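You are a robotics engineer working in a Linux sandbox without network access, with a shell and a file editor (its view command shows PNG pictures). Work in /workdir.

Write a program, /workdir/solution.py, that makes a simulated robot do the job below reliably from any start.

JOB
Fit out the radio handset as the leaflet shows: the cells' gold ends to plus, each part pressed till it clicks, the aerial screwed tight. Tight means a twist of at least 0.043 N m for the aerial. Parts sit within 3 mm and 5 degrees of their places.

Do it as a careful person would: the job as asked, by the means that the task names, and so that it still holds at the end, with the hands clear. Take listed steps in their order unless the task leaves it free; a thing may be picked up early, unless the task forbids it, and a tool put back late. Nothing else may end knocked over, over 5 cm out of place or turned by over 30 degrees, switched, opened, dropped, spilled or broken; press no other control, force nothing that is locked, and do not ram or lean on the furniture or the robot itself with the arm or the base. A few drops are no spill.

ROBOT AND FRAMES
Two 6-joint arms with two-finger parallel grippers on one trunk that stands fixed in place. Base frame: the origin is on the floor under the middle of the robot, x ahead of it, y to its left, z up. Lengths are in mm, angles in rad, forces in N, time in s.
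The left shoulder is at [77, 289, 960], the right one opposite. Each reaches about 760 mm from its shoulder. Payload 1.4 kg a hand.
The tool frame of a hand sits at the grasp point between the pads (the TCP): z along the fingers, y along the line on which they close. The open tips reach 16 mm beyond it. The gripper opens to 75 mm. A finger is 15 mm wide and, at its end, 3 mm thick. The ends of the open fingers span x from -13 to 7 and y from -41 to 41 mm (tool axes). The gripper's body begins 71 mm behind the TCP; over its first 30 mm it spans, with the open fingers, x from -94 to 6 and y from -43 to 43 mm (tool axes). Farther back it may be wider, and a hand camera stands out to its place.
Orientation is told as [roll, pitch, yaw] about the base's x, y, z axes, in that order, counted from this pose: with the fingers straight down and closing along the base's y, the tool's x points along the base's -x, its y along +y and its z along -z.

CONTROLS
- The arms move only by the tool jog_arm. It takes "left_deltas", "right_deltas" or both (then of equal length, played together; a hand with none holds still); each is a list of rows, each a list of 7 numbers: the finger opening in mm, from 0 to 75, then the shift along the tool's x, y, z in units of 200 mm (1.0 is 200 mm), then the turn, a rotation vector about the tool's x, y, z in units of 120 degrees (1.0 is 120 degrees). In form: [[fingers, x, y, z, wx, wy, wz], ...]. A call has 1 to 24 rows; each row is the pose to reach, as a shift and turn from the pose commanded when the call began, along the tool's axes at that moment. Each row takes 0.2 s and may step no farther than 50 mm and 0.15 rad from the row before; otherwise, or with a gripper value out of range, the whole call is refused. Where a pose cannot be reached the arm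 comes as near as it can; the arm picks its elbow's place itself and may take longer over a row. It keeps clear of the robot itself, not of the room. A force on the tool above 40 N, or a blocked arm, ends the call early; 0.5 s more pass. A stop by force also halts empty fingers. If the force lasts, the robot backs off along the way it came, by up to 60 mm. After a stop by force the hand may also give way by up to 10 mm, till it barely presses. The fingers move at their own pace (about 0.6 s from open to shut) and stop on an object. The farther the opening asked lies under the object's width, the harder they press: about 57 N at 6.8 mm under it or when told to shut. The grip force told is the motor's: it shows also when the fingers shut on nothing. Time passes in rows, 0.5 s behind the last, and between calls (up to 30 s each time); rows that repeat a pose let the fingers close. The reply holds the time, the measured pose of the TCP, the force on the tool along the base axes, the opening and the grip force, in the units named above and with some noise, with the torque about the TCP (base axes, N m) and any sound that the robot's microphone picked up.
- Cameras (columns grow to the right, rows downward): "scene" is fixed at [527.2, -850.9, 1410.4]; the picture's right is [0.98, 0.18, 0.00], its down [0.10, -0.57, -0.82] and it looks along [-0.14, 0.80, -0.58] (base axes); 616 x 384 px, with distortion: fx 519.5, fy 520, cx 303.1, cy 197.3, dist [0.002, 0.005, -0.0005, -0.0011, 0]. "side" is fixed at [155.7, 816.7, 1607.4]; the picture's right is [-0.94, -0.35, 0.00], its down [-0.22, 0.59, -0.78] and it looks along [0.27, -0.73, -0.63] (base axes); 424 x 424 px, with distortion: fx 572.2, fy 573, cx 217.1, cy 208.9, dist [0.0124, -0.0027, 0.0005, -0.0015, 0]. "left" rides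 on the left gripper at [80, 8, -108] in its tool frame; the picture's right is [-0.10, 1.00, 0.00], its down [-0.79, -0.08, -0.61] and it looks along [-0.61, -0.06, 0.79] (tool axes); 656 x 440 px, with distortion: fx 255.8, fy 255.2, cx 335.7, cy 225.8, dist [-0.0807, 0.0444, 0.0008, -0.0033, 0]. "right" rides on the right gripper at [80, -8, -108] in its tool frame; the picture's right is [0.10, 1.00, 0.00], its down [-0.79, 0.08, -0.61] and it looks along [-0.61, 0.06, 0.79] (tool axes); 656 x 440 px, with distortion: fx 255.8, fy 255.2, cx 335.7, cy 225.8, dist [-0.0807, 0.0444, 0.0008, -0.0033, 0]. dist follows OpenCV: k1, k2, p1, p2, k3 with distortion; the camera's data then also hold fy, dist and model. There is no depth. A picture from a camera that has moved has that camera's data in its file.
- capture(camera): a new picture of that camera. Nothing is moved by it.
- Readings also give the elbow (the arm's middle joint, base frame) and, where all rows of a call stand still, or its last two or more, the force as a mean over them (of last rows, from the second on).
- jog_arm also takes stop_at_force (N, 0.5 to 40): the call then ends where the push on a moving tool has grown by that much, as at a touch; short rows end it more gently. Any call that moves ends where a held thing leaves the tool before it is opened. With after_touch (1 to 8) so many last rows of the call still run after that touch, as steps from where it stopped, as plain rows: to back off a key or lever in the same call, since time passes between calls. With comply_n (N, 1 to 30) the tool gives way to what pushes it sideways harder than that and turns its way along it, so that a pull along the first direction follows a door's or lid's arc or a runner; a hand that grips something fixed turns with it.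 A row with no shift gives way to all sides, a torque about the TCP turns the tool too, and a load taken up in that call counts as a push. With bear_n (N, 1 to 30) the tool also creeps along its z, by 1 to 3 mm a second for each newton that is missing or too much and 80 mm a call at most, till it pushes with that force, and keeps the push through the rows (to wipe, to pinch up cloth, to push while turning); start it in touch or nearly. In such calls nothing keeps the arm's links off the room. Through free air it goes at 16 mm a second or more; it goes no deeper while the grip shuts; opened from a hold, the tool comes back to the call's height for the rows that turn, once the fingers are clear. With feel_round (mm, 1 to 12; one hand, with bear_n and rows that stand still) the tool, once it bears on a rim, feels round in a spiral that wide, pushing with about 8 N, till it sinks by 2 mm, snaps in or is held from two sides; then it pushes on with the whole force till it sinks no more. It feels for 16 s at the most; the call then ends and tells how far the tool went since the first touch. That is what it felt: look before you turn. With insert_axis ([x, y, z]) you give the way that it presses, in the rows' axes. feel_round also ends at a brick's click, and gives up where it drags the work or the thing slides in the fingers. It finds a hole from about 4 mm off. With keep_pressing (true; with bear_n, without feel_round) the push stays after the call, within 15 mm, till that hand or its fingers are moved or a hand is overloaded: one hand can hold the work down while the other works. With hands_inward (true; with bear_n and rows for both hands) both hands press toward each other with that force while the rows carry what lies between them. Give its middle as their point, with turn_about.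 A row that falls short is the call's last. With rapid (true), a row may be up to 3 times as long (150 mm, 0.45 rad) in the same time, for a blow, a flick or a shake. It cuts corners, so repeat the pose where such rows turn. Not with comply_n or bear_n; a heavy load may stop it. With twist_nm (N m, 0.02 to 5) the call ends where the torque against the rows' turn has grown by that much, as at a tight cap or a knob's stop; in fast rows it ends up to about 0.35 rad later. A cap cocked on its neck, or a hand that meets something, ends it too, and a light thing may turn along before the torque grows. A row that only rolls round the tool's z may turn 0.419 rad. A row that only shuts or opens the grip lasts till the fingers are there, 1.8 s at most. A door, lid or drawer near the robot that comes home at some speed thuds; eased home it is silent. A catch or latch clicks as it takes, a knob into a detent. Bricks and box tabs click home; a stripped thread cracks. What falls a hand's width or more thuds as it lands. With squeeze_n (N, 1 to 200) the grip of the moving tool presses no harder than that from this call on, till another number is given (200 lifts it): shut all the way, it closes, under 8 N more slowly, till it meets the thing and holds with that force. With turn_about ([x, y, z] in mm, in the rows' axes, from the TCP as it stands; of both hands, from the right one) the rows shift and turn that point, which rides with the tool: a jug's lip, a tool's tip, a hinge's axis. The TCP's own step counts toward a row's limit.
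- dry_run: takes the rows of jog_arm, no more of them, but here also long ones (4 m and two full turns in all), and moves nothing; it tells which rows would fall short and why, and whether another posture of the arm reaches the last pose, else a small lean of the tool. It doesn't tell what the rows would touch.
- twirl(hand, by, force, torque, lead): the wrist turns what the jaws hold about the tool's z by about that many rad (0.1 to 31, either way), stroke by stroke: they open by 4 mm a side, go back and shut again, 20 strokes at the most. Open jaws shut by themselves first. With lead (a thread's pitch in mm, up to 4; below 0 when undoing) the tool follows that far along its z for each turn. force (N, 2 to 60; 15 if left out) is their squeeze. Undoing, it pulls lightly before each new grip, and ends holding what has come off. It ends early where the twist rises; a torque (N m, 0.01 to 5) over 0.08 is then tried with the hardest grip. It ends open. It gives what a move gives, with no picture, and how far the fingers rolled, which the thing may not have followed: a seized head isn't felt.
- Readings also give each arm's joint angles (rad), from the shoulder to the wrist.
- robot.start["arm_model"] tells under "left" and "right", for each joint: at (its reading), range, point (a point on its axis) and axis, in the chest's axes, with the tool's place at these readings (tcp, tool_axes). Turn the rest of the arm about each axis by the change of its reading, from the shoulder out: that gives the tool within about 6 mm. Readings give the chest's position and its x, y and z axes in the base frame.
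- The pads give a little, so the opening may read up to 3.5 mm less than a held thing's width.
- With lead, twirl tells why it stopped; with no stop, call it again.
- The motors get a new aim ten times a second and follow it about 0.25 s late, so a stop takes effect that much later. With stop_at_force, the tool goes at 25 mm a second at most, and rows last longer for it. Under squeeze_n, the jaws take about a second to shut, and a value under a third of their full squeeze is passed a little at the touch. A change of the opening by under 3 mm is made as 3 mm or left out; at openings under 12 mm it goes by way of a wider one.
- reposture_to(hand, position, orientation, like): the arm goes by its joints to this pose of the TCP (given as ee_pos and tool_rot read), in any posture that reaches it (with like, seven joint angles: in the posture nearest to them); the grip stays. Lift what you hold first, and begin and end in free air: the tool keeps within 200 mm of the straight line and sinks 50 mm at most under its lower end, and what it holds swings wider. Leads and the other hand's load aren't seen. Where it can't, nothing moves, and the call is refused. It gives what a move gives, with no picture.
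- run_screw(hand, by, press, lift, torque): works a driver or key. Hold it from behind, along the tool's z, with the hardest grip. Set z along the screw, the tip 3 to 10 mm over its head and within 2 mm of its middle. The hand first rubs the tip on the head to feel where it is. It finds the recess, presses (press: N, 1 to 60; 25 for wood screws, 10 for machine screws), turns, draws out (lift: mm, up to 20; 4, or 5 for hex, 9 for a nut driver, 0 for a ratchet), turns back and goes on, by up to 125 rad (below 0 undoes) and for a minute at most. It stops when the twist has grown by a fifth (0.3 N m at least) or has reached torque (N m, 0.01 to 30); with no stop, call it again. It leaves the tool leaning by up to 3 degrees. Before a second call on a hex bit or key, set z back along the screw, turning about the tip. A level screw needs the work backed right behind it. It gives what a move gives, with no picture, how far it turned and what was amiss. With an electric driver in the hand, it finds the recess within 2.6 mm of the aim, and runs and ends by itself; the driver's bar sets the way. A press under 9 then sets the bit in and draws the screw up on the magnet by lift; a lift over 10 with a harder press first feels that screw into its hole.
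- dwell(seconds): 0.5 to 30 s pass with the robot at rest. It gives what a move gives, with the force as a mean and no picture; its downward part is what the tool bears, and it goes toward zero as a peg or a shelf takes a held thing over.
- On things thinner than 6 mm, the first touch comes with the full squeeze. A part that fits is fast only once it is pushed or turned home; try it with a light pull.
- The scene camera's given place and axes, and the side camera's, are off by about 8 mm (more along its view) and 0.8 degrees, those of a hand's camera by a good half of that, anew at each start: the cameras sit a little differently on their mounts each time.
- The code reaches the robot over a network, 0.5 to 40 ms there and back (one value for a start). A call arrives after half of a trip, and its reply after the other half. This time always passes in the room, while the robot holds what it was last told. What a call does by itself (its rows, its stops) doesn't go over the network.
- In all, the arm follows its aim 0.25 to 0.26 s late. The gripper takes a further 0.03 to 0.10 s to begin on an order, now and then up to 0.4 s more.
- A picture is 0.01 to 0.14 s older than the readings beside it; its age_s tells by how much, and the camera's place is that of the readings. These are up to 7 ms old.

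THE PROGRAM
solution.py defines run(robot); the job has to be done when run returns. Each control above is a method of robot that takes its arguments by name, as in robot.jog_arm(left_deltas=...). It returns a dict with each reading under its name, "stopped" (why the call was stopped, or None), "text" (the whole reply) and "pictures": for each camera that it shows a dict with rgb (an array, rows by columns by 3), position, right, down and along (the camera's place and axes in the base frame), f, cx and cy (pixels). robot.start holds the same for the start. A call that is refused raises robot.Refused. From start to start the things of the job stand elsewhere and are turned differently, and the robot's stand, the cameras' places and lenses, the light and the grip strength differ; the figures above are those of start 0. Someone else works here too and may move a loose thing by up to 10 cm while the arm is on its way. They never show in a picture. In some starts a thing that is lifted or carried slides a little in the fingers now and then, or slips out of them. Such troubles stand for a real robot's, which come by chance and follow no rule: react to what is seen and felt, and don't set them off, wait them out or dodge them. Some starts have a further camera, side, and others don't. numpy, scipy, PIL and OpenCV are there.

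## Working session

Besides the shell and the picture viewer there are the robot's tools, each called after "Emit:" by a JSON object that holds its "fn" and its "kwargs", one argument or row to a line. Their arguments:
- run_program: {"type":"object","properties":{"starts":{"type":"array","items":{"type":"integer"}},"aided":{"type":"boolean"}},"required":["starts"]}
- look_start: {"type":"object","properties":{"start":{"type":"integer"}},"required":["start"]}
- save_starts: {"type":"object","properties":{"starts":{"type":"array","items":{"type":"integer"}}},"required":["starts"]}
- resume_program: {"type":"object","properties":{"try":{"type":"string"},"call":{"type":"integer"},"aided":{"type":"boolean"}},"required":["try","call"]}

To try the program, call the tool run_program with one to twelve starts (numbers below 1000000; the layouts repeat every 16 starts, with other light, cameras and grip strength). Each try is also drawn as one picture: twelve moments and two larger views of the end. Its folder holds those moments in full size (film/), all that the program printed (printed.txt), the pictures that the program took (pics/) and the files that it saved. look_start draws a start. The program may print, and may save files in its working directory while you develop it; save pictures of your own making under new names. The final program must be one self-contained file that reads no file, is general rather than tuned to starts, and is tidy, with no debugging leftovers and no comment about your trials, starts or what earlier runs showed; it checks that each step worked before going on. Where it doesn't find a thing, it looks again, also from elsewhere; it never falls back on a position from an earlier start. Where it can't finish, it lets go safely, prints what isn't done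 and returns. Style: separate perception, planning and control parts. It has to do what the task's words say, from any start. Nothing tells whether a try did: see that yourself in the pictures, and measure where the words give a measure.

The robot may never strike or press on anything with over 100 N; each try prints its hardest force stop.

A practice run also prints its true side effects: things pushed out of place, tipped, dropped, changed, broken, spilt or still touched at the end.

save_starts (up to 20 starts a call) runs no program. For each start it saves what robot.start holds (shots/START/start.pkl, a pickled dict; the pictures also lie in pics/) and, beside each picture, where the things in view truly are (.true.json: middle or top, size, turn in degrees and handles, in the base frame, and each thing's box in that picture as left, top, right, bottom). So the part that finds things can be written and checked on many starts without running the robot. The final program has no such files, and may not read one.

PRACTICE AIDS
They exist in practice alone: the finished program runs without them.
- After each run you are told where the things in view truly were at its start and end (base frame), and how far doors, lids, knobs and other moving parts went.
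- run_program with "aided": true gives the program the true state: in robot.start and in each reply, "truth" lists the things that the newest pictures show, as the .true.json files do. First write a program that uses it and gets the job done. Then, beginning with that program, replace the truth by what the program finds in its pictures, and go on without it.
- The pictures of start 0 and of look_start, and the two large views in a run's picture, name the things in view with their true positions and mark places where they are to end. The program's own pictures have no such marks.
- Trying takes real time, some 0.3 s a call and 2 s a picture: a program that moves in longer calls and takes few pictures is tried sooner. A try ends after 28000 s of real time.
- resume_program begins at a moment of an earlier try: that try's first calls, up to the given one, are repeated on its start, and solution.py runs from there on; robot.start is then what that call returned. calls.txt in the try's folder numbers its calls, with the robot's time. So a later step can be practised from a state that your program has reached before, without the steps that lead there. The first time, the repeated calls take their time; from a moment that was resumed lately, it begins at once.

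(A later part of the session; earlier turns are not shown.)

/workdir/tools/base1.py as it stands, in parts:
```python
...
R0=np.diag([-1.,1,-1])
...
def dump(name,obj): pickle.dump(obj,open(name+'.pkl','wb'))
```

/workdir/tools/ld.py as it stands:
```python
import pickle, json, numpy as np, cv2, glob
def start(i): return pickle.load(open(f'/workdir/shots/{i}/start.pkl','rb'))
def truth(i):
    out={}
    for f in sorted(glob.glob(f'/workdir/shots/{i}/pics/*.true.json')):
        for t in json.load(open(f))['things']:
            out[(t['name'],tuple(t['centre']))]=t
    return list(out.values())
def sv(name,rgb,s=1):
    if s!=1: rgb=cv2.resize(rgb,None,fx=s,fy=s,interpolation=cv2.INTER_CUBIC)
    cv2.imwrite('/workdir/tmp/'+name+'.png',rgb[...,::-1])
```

Emit:
{"fn": "run_program", "kwargs": {
  "starts": [8],
  "aided": true
}}

```text
start 8: the program ran to its end; ended at 98 s after 98 calls; force stops 0; side effects: none; picture: runs/003_start8/film.png
truly, at the start (base frame, mm): radio handset middle [433.0, 53.0, 767.0], turned -86.0 degrees; green cell middle [618.0, 7.0, 747.0], turned 82.0 degrees; green cell middle [599.0, 83.0, 747.0], turned -134.0 degrees; cell cover middle [386.0, 208.0, 752.0], turned 85.0 degrees; crystal middle [485.0, 185.0, 744.0], turned 42.0 degrees; red stick knob middle [549.0, -35.0, 750.0], turned -169.0 degrees; blue stick knob middle [523.0, 110.0, 750.0], turned -114.0 degrees; aerial middle [471.0, -90.0, 798.0], turned -90.0 degrees; cell holder middle [419.0, -90.0, 750.0], turned -90.0 degrees; black two-by-two sloped brick middle [405.0, -275.0, 752.0], turned 94.0 degrees; black two-by-two sloped brick middle [480.0, -275.0, 752.0], turned 97.0 degrees; yellow two-by-two sloped brick middle [405.0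, -365.0, 752.0], turned 87.0 degrees; red two-by-two sloped brick middle [555.0, -275.0, 752.0], turned -90.0 degrees; red two-by-two sloped brick middle [480.0, -365.0, 752.0], turned 92.0 degrees
truly, at the end (base frame, mm): radio handset middle [433.0, 53.0, 767.0], turned -86.0 degrees; green cell middle [618.0, 7.0, 747.0], turned 82.0 degrees; green cell middle [599.0, 83.0, 747.0], turned -134.0 degrees; cell cover middle [386.0, 208.0, 752.0], turned 85.0 degrees; crystal middle [485.0, 185.0, 744.0], turned 42.0 degrees; red stick knob middle [549.0, -35.0, 750.0], turned -169.0 degrees; blue stick knob middle [523.0, 110.0, 750.0], turned -114.0 degrees; aerial middle [471.0, -90.0, 798.0], turned -90.0 degrees; leaflet middle [740.0, 46.0, 873.0], turned -91.0 degrees; cell holder middle [419.0, -90.0, 750.0], turned -90.0 degrees; yellow two-by-two sloped brick middle [405.0, -365.0, 752.0], turned 87.0 degrees; black two-by-two sloped brick middle [405.0, -275.0, 752.0], turned 94.0 degrees; red two-by-two sloped brick middle [480.0, -365.0, 752.0], turned 92.0 degrees; toy wheel middle [485.0, -461.0, 754.0], turned to 0.0 degrees (shut 0.0, open 360.0); black two-by-two sloped brick middle [480.0, -275.0, 752.0], turned 97.0 degrees; dark grey wheeled base middle [525.0, -510.0, 758.0], turned -90.0 degrees
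truly, parts that move: toy wheel turns from 0 (shut) to 360 (open) degrees: 0 at the start, 0 to 0 on the way, 0 at the end; toy wheel turns from 0 (shut) to 360 (open) degrees: 0 at the start, 0 to 0 on the way, 0 at the end; toy wheel turns from 0 (shut) to 360 (open) degrees: 0 at the start, 0 to 0 on the way, 0 at the end
-0.56] [ 0.63  0.87  1.13  0.97  1.49 -0.42] [1.2, 0.2, 1.7]
('hs', -60, 30) cmd [432.7   37.52 829.22] err [ 3.3  -1.22 11.48] [ 0.1  -1.14  0.39] [ 0.57  0.54  1.74  0.37  1.35 -0.42] [1.4, -1.5, 1.3]
skip hs -20 -10
('hs', -20, 10) cmd [455.74  36.21 829.53] err [ 0.86 -1.21 11.07] [-1.14 -0.16 -0.7 ] [0.58 0.9  1.07 0.99 1.59 0.21] [-0.3, -0.4, 1.2]
('hs', -20, 30) cmd [442.72  40.95 829.22] err [ 3.58 -1.55 11.98] [-0.8  -0.46 -0.52] [0.61 0.55 1.73 0.34 1.69 0.23] [1.4, 0.6, 0.9]
skip hs 20 -10
('hs', 20, 10) cmd [461.21  54.75 829.53] err [-0.01 -1.65  9.37] [ 0.31 -0.53 -1.01] [0.53 0.87 1.12 1.03 1.71 0.85] [1.2, -0.8, 0.6]
('hs', 20, 30) cmd [448.19  50.02 829.22] err [ 2.11 -3.82 12.38] [-1.42 -0.18 -0.69] [0.65 0.64 1.54 0.63 1.98 0.93] [-0.8, -0.5, 1.5]
('hs', 60, -10) cmd [461.41  86.2  828.91] err [2.19 0.5  8.39] [ 0.62 -1.15 -0.87] [0.34 0.86 1.2  1.1  1.42 1.36] [0.6, -0.3, 1.4]
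('hs', 60, 10) cmd [453.48  72.48 829.53] err [ 0.42 -3.48  6.47] [-1.22  0.12 -0.61] [0.49 0.8  1.26 1.07 1.72 1.53] [1.7, -0.9, 0.9]
('hs', 60, 30) cmd [446.55  60.48 829.22] err [-0.55 -2.98  8.98] [-1.1   0.35 -0.32] [0.65 0.84 1.19 1.17 2.07 1.71] [0.8, -0.1, 1.5]
('crystal', -90, 25) cmd [477.   170.98 801.41] err [ 1.9  -1.78  8.39] [ 0.42 -0.42  0.3 ] [ 0.24  0.71  1.54  0.78  1.16 -1.3 ] [0.0, -1.1, 1.7]
('crystal', -30, 25) cmd [493.14 171.06 801.41] err [ 4.76  0.54 11.39] [-0.67 -0.85 -0.38] [ 0.27  0.62  1.71  0.37  1.45 -0.24] [1.3, 0.9, 2.4]
('crystal', 40, 25) cmd [500.88 187.89 801.41] err [2.52 0.11 7.99] [-0.83 -0.15 -0.34] [0.3  0.71 1.55 0.63 1.92 0.95] [1.3, 0.6, 2.4]
('cell cover', -90, 25) cmd [378.   186.17 800.3 ] err [ 1.7  -0.27  4.8 ] [ 0.71 -0.1   0.32] [ 0.26  0.4   2.07  0.55  1.16 -1.28] [0.7, -1.1, 1.5]
('cell cover', -30, 25) cmd [400.91 190.16 800.3 ] err [1.09 0.14 5.8 ] [-0.71 -0.29 -0.64] [ 0.28  0.34  2.19  0.17  1.46 -0.22] [0.2, -0.3, 2.0]
('cell cover', 40, 25) cmd [407.87 215.91 800.3 ] err [ 0.93 -0.61  5.2 ] [-0.67  0.06 -0.22] [0.3  0.41 2.07 0.41 1.92 0.95] [-0.1, 0.1, 1.5]
('blue stick knob', -90, 25) cmd [515.   103.79 816.52] err [3.   5.41 9.48] [ 0.6  -0.62  1.19] [ 0.34  0.89  1.15  0.93  1.18 -1.18] [0.6, 0.5, 1.4]
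('blue stick knob', -30, 25) cmd [524.38  99.96 816.52] err [2.62 1.14 9.08] [-0.81 -0.37 -0.55] [ 0.39  0.78  1.37  0.54  1.5  -0.13] [1.9, -0.6, 1.9]
('blue stick knob', 40, 25) cmd [532.9  107.87 816.52] err [-0.5   0.93 10.38] [-0.74  0.08 -0.36] [0.43 0.94 1.06 0.94 1.95 1.09] [-0.1, 0.9, 1.6]
```

```bash
cd /workdir; grep -c . runs/003_start8/printed.txt; python3 - <<'E'
import sys; sys.path.insert(0,'/workdir/tools')
from ld import *
log=pickle.load(open('runs/003_start8/log.pkl','rb'))
print([(i,l[0]) for i,l in enumerate(log)])
ims=[l[1]['pictures']['left']['rgb'][:240,130:540] for l in log]
hs=[i for i,l in zip(ims,log) if l[0][0]=='hs']
hs=hs+[hs[0]*0]*(16-len(hs))
sv('a',np.vstack([np.hstack(hs[i:i+4]) for i in range(0,16,4)]),1.15)
o=[i[40:180,130:290] for i,l in zip(ims,log) if l[0][0]!='hs']
sv('b',np.vstack([np.hstack(o[i:i+3]) for i in range(0,9,3)]),2.5)
E
```

```text
27
[(0, ('hs', -140, -10)), (1, ('hs', -140, 10)), (2, ('hs', -140, 30)), (3, ('hs', -100, -10)), (4, ('hs', -100, 10)), (5, ('hs', -100, 30)), (6, ('hs', -60, 10)), (7, ('hs', -60, 30)), (8, ('hs', -20, 10)), (9, ('hs', -20, 30)), (10, ('hs', 20, 10)), (11, ('hs', 20, 30)), (12, ('hs', 60, -10)), (13, ('hs', 60, 10)), (14, ('hs', 60, 30)), (15, ('crystal', -90, 25)), (16, ('crystal', -30, 25)), (17, ('crystal', 40, 25)), (18, ('cell cover', -90, 25)), (19, ('cell cover', -30, 25)), (20, ('cell cover', 40, 25)), (21, ('blue stick knob', -90, 25)), (22, ('blue stick knob', -30, 25)), (23, ('blue stick knob', 40, 25))]
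```

View /workdir/tmp/a.png

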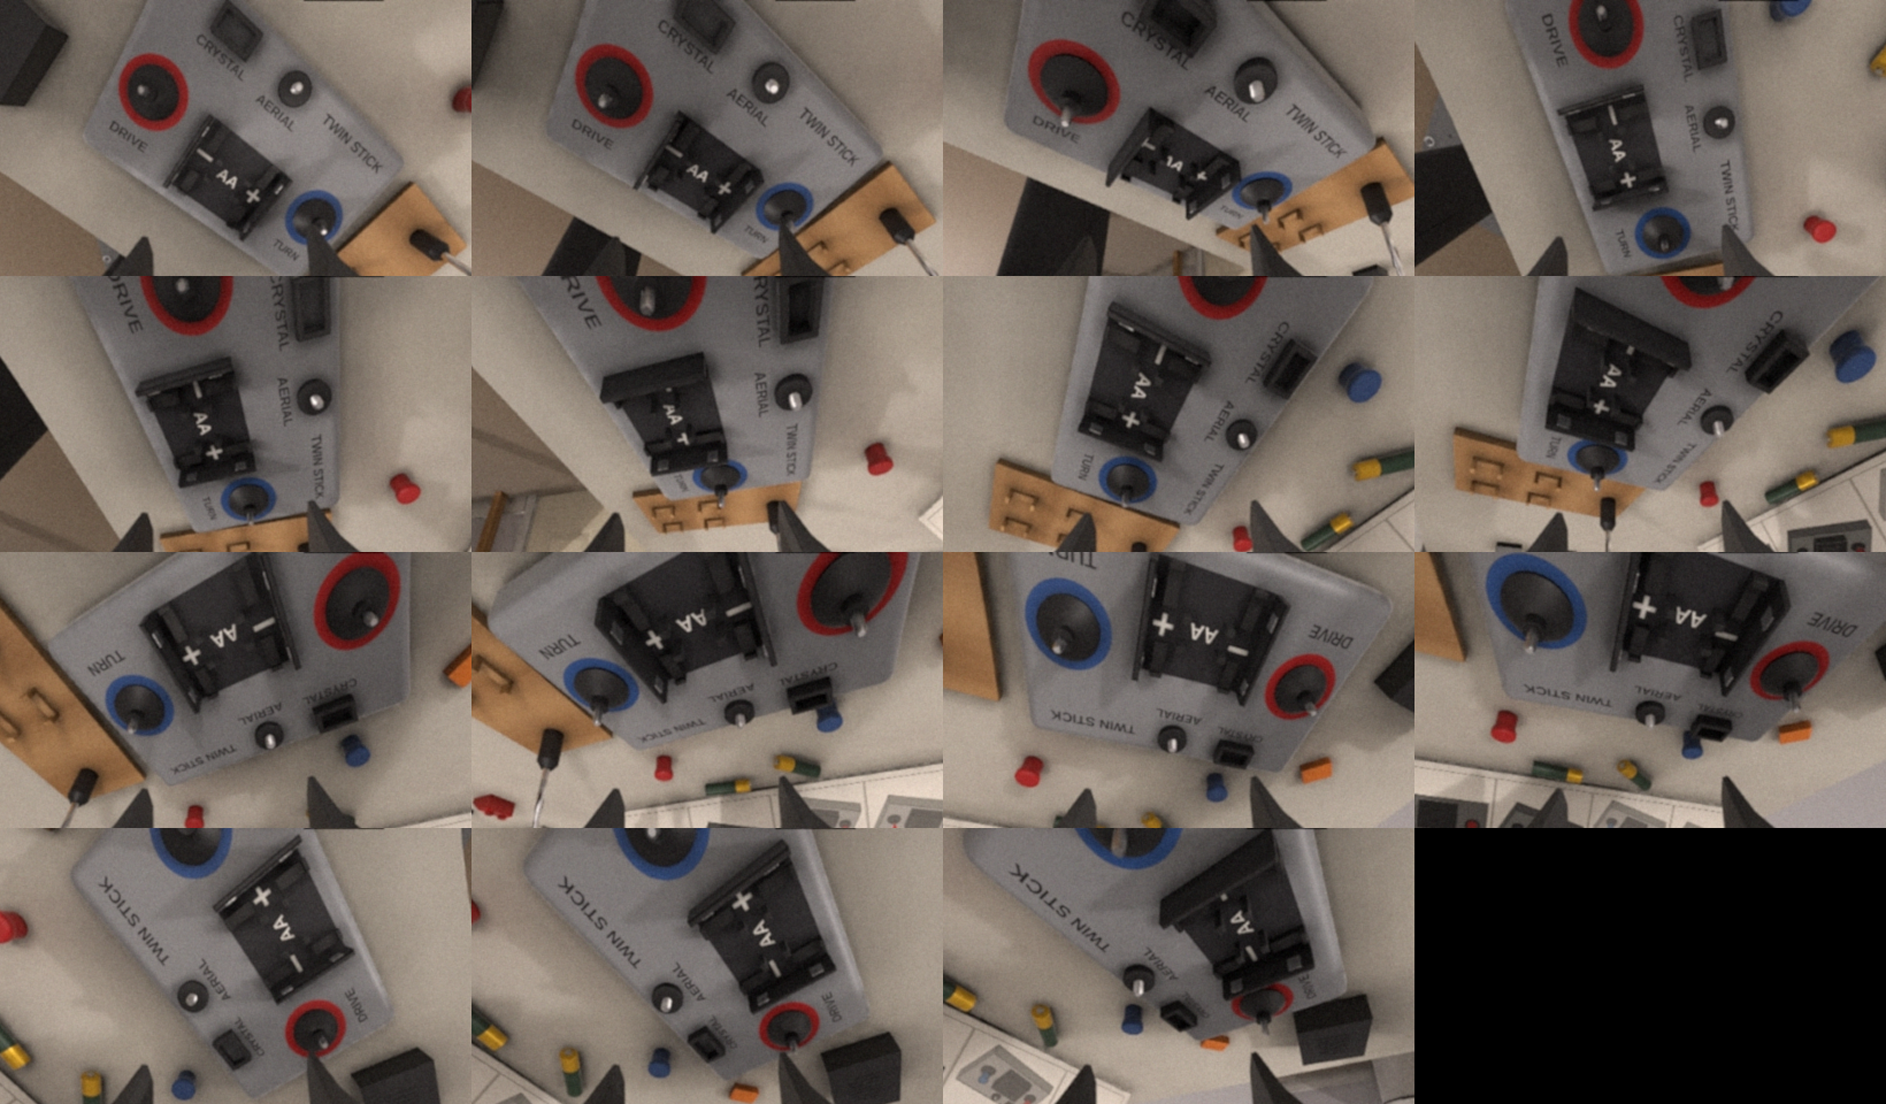

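View /workdir/tmp/b.png

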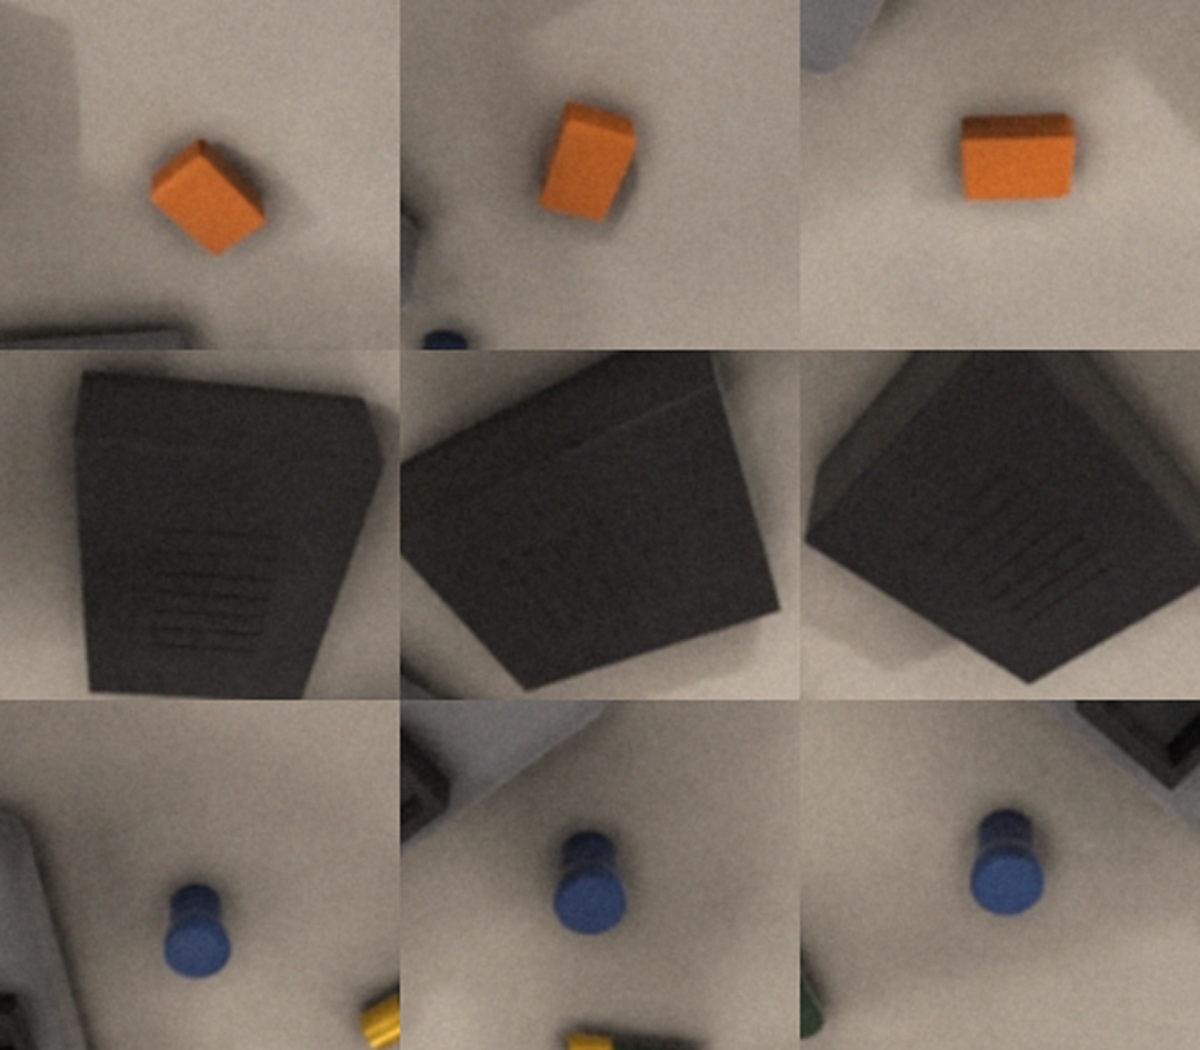

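```bash
cd /workdir; cat > tools/cam.py <<'E'
import numpy as np, cv2
from scipy.spatial.transform import Rotation as Rot
class Cam:
    def __init__(s,d):
        s.rgb=d['rgb']; s.t=np.array(d['position'],float); R=np.array([d['right'],d['down'],d['along']],float).T
        u,_,vt=np.linalg.svd(R); s.R=u@vt
        s.fx,s.fy,s.cx,s.cy=d['f'],d.get('fy',d['f']),d['cx'],d['cy']; s.dist=np.array(d['dist'],float)
    def proj(s,P,R=None,t=None):
        R=s.R if R is None else R; t=s.t if t is None else t
        c=(np.asarray(P,float)-t)@R; z=np.maximum(c[...,2],1e-3); x=c[...,0]/z; y=c[...,1]/z
        k1,k2,p1,p2,k3=s.dist; r2=np.minimum(x*x+y*y,9); g=1+r2*(k1+r2*(k2+r2*k3))
        return np.stack([s.fx*(x*g+2*p1*x*y+p2*(r2+2*x*x))+s.cx, s.fy*(y*g+p1*(r2+2*y*y)+2*p2*x*y)+s.cy],-1)
    def ray(s,uv):
        uv=np.asarray(uv,float); K=np.array([[s.fx,0,s.cx],[0,s.fy,s.cy],[0,0,1]])
        n=cv2.undistortPointsIter(uv.reshape(-1,1,2),K,s.dist,None,None,(3,30,1e-8)).reshape(uv.shape)
        return np.concatenate([n,np.ones(n.shape[:-1]+(1,))],-1)@s.R.T
    def plane(s,uv,z):
        d=s.ray(uv); return s.t+d*((z-s.t[2])/d[...,2])[...,None]
    def rect(s,xs,ys,z,img=None):
        X,Y=np.meshgrid(xs,ys); uv=s.proj(np.stack([X,Y,np.full_like(X,z)],-1)).astype(np.float32)
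        return cv2.remap(s.rgb if img is None else img,uv[...,0],uv[...,1],cv2.INTER_CUBIC)
def Rz(a): return Rot.from_euler('z',a).as_matrix()
E
cat > /tmp/a.py <<'E'
import sys; sys.path.insert(0,'/workdir/tools')
from ld import *; from cam import *
log=pickle.load(open('runs/003_start8/log.pkl','rb'))
H=Rz(np.radians(-86)); o=np.array([433,53,740.])
ims=[]
for l in log[:15]:
    c=Cam(l[1]['pictures']['left']); c.t=H.T@(c.t-o); c.R=H.T@c.R
    im=c.rect(np.arange(-110,110,.5),np.arange(80,-80,-.5),26)
    cv2.rectangle(im,(50,48),(390,272),(0,255,0),1)
    ims.append(im)
ims.append(im*0)
sv('a',np.vstack([np.hstack(ims[i:i+4]) for i in range(0,16,4)]))
E
python3 /tmp/a.py
```

```text
(no output)
```

View /workdir/tmp/a.png

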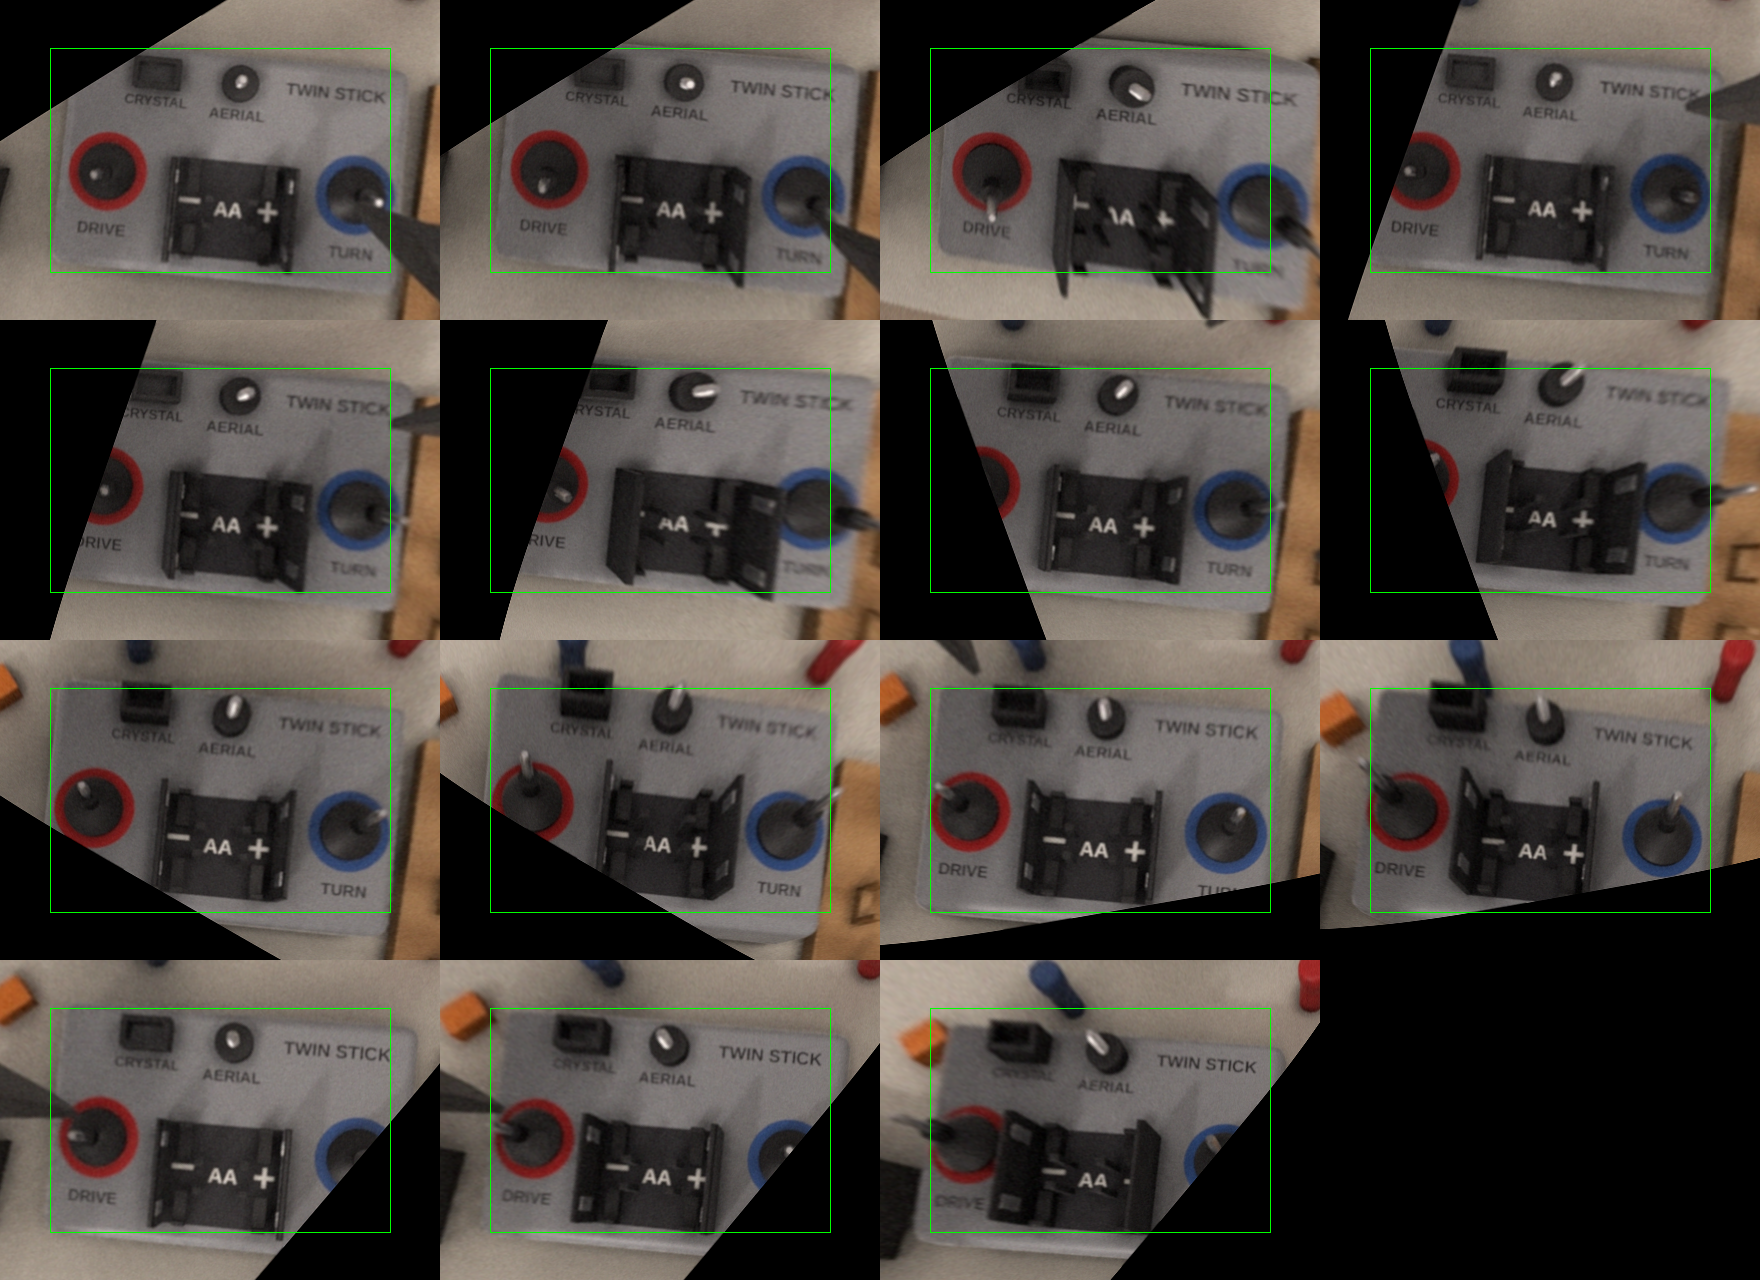

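```bash
cd /workdir; cat > tools/ba0.py <<'E'
import sys; sys.path.insert(0,'/workdir/tools')
from ld import *; from cam import *
from scipy.optimize import least_squares
np.set_printoptions(precision=2,suppress=True,linewidth=170)
log=pickle.load(open('runs/003_start8/log.pkl','rb'))
H=Rz(np.radians(-91)); o=np.array([430,45,740.])
cams=[]
for l in log[:15]:
    c=Cam(l[1]['pictures']['left']); c.t=H.T@(c.t-o); c.R=H.T@c.R
    c.g=cv2.cvtColor(c.rgb,cv2.COLOR_RGB2GRAY).astype(np.float32); c.R0,c.t0=c.R.copy(),c.t.copy(); cams.append(c)
sv('a',np.vstack([cams[i].rect(np.arange(-100,100,.2),np.arange(65,-65,-.2),30) for i in (0,10)]))
E
python3 tools/ba0.py
```

```text
(no output)
```

View /workdir/tmp/a.png

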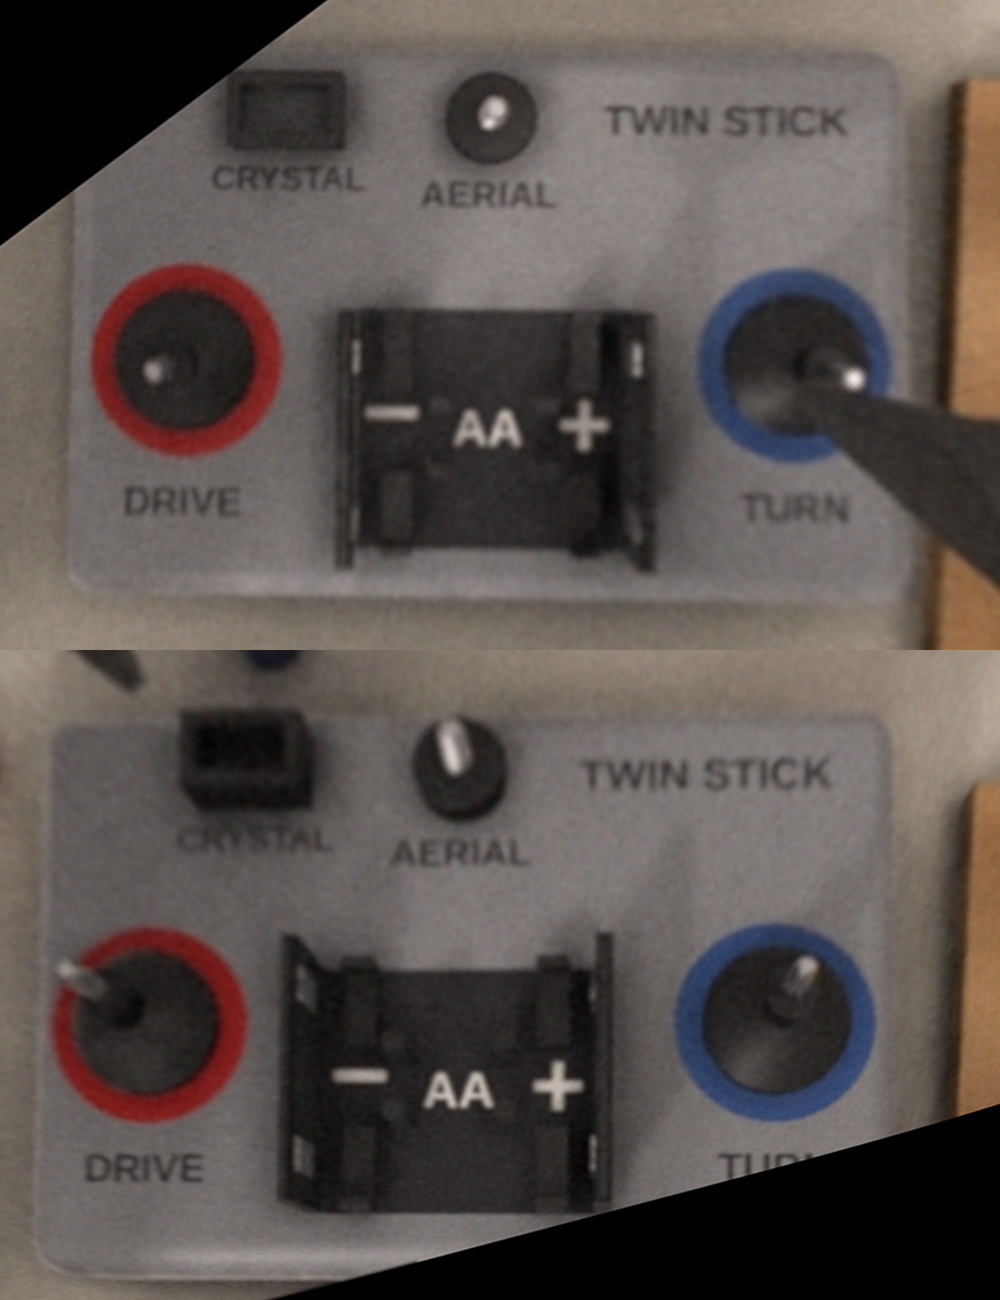

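```bash
cd /workdir; cat > tools/ba1.py <<'E'
exec(open('/workdir/tools/ba0.py').read())
from scipy.ndimage import map_coordinates, gaussian_filter1d
px=lambda u,v:(u*.2-100,65-v*.2)
F={'CRY':(px(250,181),(9,3.2)),'STAL':(px(325,181),(9,3.2)),'AERIAL':(px(488,196),(15,4)),'TWIN':(px(657,121),(12,4.5)),'STICK':(px(785,121),(14,4.5)),'DRIVE':(px(182,502),(13,4.5)),'TURN':(px(796,509),(12,4.5)),
 'minus':(px(391,413),(6.5,3)),'AA':(px(488,428),(8,5)),'plus':(px(584,425),(6,6))}
names=list(F); P=np.array([[*F[n][0],30.] for n in names]); S=[F[n][1] for n in names]
RC=np.array([px(186,361),px(794,365)]); RR=19.
st=.25
def patch(c,p,h,m=0): return c.rect(p[0]+np.arange(-h[0]-m,h[0]+m+.01,st),p[1]-np.arange(-h[1]-m,h[1]+m+.01,st),p[2],c.g)
T=[patch(cams[0],p,h) for p,h in zip(P,S)]
def match(c,i,m):
    a=patch(c,P[i],S[i],m); r=cv2.matchTemplate(a,T[i],cv2.TM_CCOEFF_NORMED); _,v,_,(x,y)=cv2.minMaxLoc(r)
    if not(0<x<r.shape[1]-1 and 0<y<r.shape[0]-1): return None
    sub=lambda a,b,c:(a-c)/(2*(a-2*b+c))
    dx=(x+sub(*r[y,x-1:x+2]))*st-m; dy=-((y+sub(*r[y-1:y+2,x]))*st-m)
    if (a[y:y+T[i].shape[0],x:x+T[i].shape[1]]==0).any(): return None
    return v,c.proj(P[i]+[dx,dy,0])
def ring(c,k,m):
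    f=c.rgb.astype(np.float32); ch=(f[...,0]-f[...,1]) if k==0 else (f[...,2]-f[...,0])
    a=np.linspace(0,2*np.pi,40,endpoint=False); r=RR+np.arange(-m,m,.1)
    Q=np.stack([RC[k,0]+np.outer(np.cos(a),r),RC[k,1]+np.outer(np.sin(a),r),np.full((40,len(r)),30.)],-1); uv=c.proj(Q)
    v=map_coordinates(ch,[uv[...,1],uv[...,0]],order=1,cval=np.nan); g=-gaussian_filter1d(v,6,axis=1,order=1); out=[]
    for i in range(40):
        if np.isnan(g[i]).any(): continue
        j=g[i].argmax()
        if g[i,j]>1.0 and 3<j<len(r)-4: out.append(uv[i,j])
    return np.array(out).reshape(-1,2)
for it,m in enumerate([10,6,3,2,2,2]):
    obs=[];ro=[]
    for ci,c in enumerate(cams):
        for i in range(len(P)):
            r=match(c,i,m)
            if r and r[0]>0.72: obs.append((ci,i,r[1]))
        if it>0:
            for k in (0,1): ro.append((ci,k,ring(c,k,min(m,3))))
    def unpack(x):
        for ci,c in enumerate(cams): c.R=Rot.from_rotvec(x[ci*6:ci*6+3]).as_matrix()@c.R0; c.t=c.t0+x[ci*6+3:ci*6+6]
        y=x[90:]; P=y[:30].reshape(-1,3).copy(); P[:7,2]=30; P[7:,2]=y[23]
        return P,y[30:34].reshape(2,2),y[34]
    def res(x):
        P_,RC_,RR_=unpack(x); r=[(cams[ci].proj(P_[i])-uv)*2 for ci,i,uv in obs]
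        for ci,k,uv in ro:
            if len(uv): r.append((np.linalg.norm(cams[ci].plane(uv,30)[:,:2]-RC_[k],axis=1)-RR_)*1.5)
        c=x[:90].reshape(-1,6); r+= [(c[:,:3]/.2).ravel(),(c[:,3:]/30).ravel(),(x[90:]-x0[90:])*(0.01 if it else 3)]
        if it: r.append((RC_-[[-61,-8],[61,-8]]).ravel()*20)
        return np.concatenate(r)
    if it==0: x0=np.r_[np.zeros(90),P.ravel(),RC.ravel(),RR]; x=x0.copy()
    if it==1:
        sh=np.array([0,-8])-RC.mean(0); x[93-3:120].reshape(-1,3)[:,:2]+=sh; x[120:124].reshape(2,2)[:]+=sh; x[:90].reshape(-1,6)[:,3:5]+=sh
    s=least_squares(res,x,loss='soft_l1',x_scale='jac',max_nfev=25); x=s.x; P,RC,RR=unpack(x)
    print(it,len(obs),np.sqrt(np.mean(s.fun**2)),np.median(abs(s.fun)),RR)
    if it>=2:
        T=[np.mean([(lambda a:(a-a.mean())/a.std())(patch(cams[ci],P[i],S[i])) for ci,j,_ in obs if j==i],0).astype(np.float32) for i in range(len(P))]
for n,p in zip(names,P): print(n,p)
for c,l in zip(cams,log): print(l[0],np.degrees(Rot.from_matrix(c.R@c.R0.T).as_rotvec()),c.t-c.t0,c.t)
pickle.dump(cams,open('tmp/cams8.pkl','wb'))
st_=np.array([c.rect(np.arange(-100,100,.2),np.arange(65,-65,-.2),30) for c in cams]).astype(float); st_[st_.sum(-1)==0]=np.nan
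sv('a',np.nan_to_num(np.nanmedian(st_,0)).astype(np.uint8))
E
python3 tools/ba1.py 2>&1 | grep -v Warn
```

```text
0 130 0.3223355959030884 0.14606177021164513 19.0
1 133 0.2390750683134861 0.0958506307433673 19.24919936580974
2 133 0.2491664976120882 0.13295261980345785 19.24905278064473
3 133 0.21517618524280563 0.13468240811636 19.247105568126745
4 133 0.2130752763529826 0.13974009946204013 19.24614684802401
5 133 0.2132243124519727 0.1376286304775931 19.247003504768973
CRY [-48.58  28.21  30.  ]
STAL [-33.3   28.29  30.  ]
AERIAL [-0.24 25.48 30.  ]
TWIN [33.86 41.   30.  ]
STICK [59.69 41.11 30.  ]
DRIVE [-61.41 -36.52  30.  ]
TURN [ 61.1  -36.47  30.  ]
minus [-19.42 -18.35  30.02]
AA [ -0.05 -21.12  30.02]
plus [ 19.07 -20.28  30.02]
('hs', -140, -10) [2.34 0.63 0.45] [ 3.99 -8.12  1.92] [-18.61   8.99 214.62]
('hs', -140, 10) [1.25 2.54 0.1 ] [ 8.98 -5.92  2.52] [-46.42  50.92 194.52]
('hs', -140, 30) [ 0.1   4.44 -1.05] [12.39 -2.57  2.17] [-68.64  84.32 154.17]
('hs', -100, -10) [2.41 0.92 0.15] [ 8.17 -8.44  0.63] [-18.26  -1.1  217.93]
('hs', -100, 10) [1.07 1.83 0.38] [10.11 -6.71  1.29] [-67.06   7.75 190.89]
('hs', -100, 30) [-1.2   2.88 -0.02] [10.98 -2.55  2.42] [-105.2    18.33  155.72]
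('hs', -60, 10) [0.71 1.16 0.68] [10.26 -4.11 -1.18] [-60.53 -33.95 188.22]
('hs', -60, 30) [-0.96  0.53  0.58] [10.75 -2.36  0.02] [-90.26 -54.23 151.82]
('hs', -20, 10) [1.07 0.69 0.57] [10.53 -2.03 -4.02] [-23.07 -65.03 186.48]
('hs', -20, 30) [ 0.21 -1.09  0.59] [ 7.66  0.63 -2.39] [-37.44 -96.87 149.11]
('hs', 20, 10) [1.85 1.02 0.17] [10.28 -1.73 -6.64] [ 27.71 -66.54 182.46]
('hs', 20, 30) [ 2.32 -1.06  0.17] [ 5.42  0.31 -3.9 ] [ 37.45 -98.25 150.1 ]
('hs', 60, -10) [ 0.36  2.78 -0.08] [12.05  1.48 -8.86] [ 19.68  -5.88 206.44]
('hs', 60, 10) [2.04 1.42 0.21] [ 7.42 -0.55 -6.99] [ 61.99 -32.9  181.71]
('hs', 60, 30) [ 4.06  0.12 -0.7 ] [ 3.59 -2.14 -4.62] [ 93.   -53.79 147.88]
```

View /workdir/tmp/a.png

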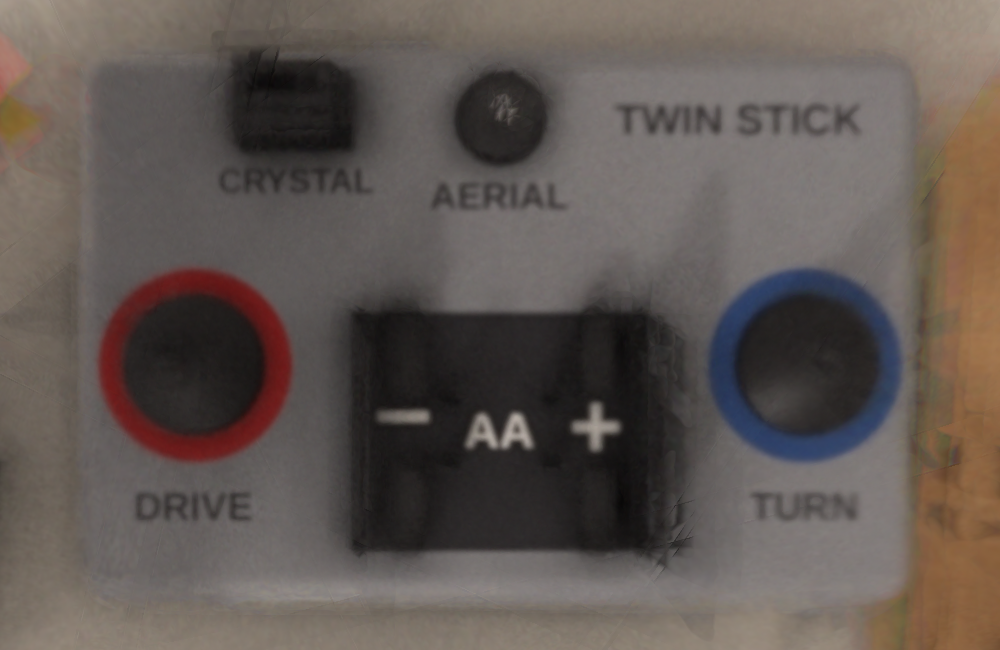

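```bash
cd /workdir; cat > tools/sec.py <<'E'
import sys; sys.path.insert(0,'/workdir/tools')
from ld import *; from cam import *
cams=pickle.load(open('/workdir/tmp/cams8.pkl','rb'))
for c in cams:
    c.t=(c.t-[0,0,30])*62/61+[0,0,30]
def section(c,axis,val,ur,vr,s=.1,gam=.55,grid=5):
    U,V=np.meshgrid(np.arange(*ur,s),np.arange(vr[1],vr[0],-s)); W=np.full_like(U,val)
    Q=np.stack({'y':[U,W,V],'x':[W,U,V],'z':[U,V,W]}[axis],-1); uv=c.proj(Q).astype(np.float32)
    im=cv2.remap(c.rgb,uv[...,0],uv[...,1],cv2.INTER_CUBIC); im=np.clip((im/150.)**gam*255,0,255).astype(np.uint8).copy()
    for u in range(int(np.ceil(ur[0]/grid))*grid,ur[1],grid):
        for v in range(int(np.ceil(vr[0]/grid))*grid,vr[1],grid):
            cv2.circle(im,(int(round((u-ur[0])/s)),int(round((vr[1]-v)/s))),1,(0,255,0),-1)
        if u%10==0: cv2.putText(im,str(u),(int((u-ur[0])/s)-8,12),0,.4,(255,255,0))
    for v in range(int(np.ceil(vr[0]/10))*10,vr[1],10): cv2.putText(im,str(v),(0,int((vr[1]-v)/s)+4),0,.4,(255,255,0))
    return im
E
cat > /tmp/a.py <<'E'
exec(open('/workdir/tools/sec.py').read())
sv('a',np.vstack([np.hstack([section(cams[i],'z',30,(-45,45),(-60,15),s=.14,grid=50) for i in r]) for r in ((2,5,7),(9,11,14))]))
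E
python3 /tmp/a.py
```

```text
(no output)
```

View /workdir/tmp/a.png

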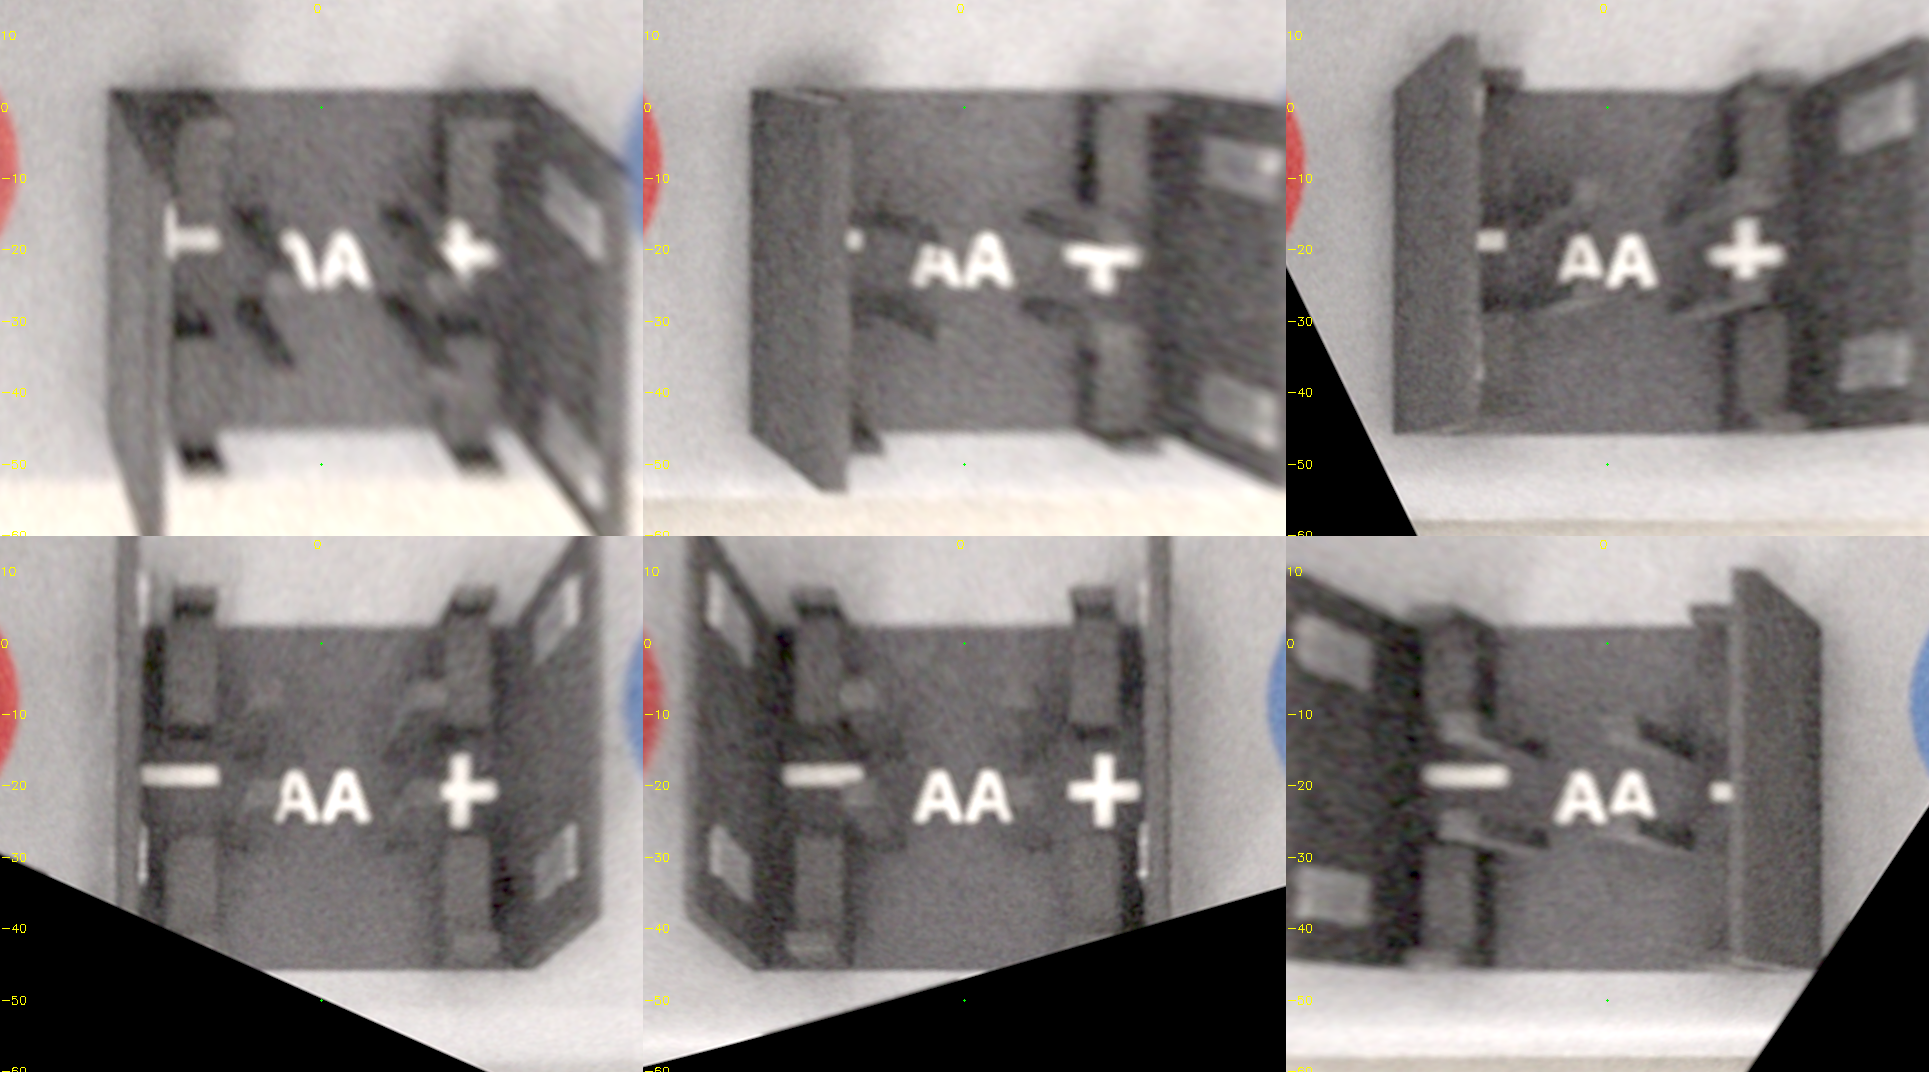

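```bash
cd /workdir; cat > /tmp/a.py <<'E'
exec(open('/workdir/tools/sec.py').read())
a=np.hstack([section(cams[i],'x',x,(-52,10),(22,60),s=.13) for i,x in ((5,27),(7,27),(14,-27),(7,-30))])
b=np.hstack([section(cams[i],'x',x,(-52,10),(22,60),s=.13) for i,x in ((5,19),(7,10),(14,-19),(14,-10))])
c=np.hstack([section(cams[i],'y',-8,(x-31,x+31),(22,68),s=.13) for i,x in ((9,-62),(11,-62),(9,62),(11,62))])
d=np.hstack([section(cams[i],'y',y,(x-31,x+31),(22,60),s=.13) for i,x,y in ((9,0,41.5),(11,0,41.5),(9,-42,34),(11,-42,34))])
sv('a',np.vstack([a,b,c,d]))
E
python3 /tmp/a.py
```

```text
(no output)
```

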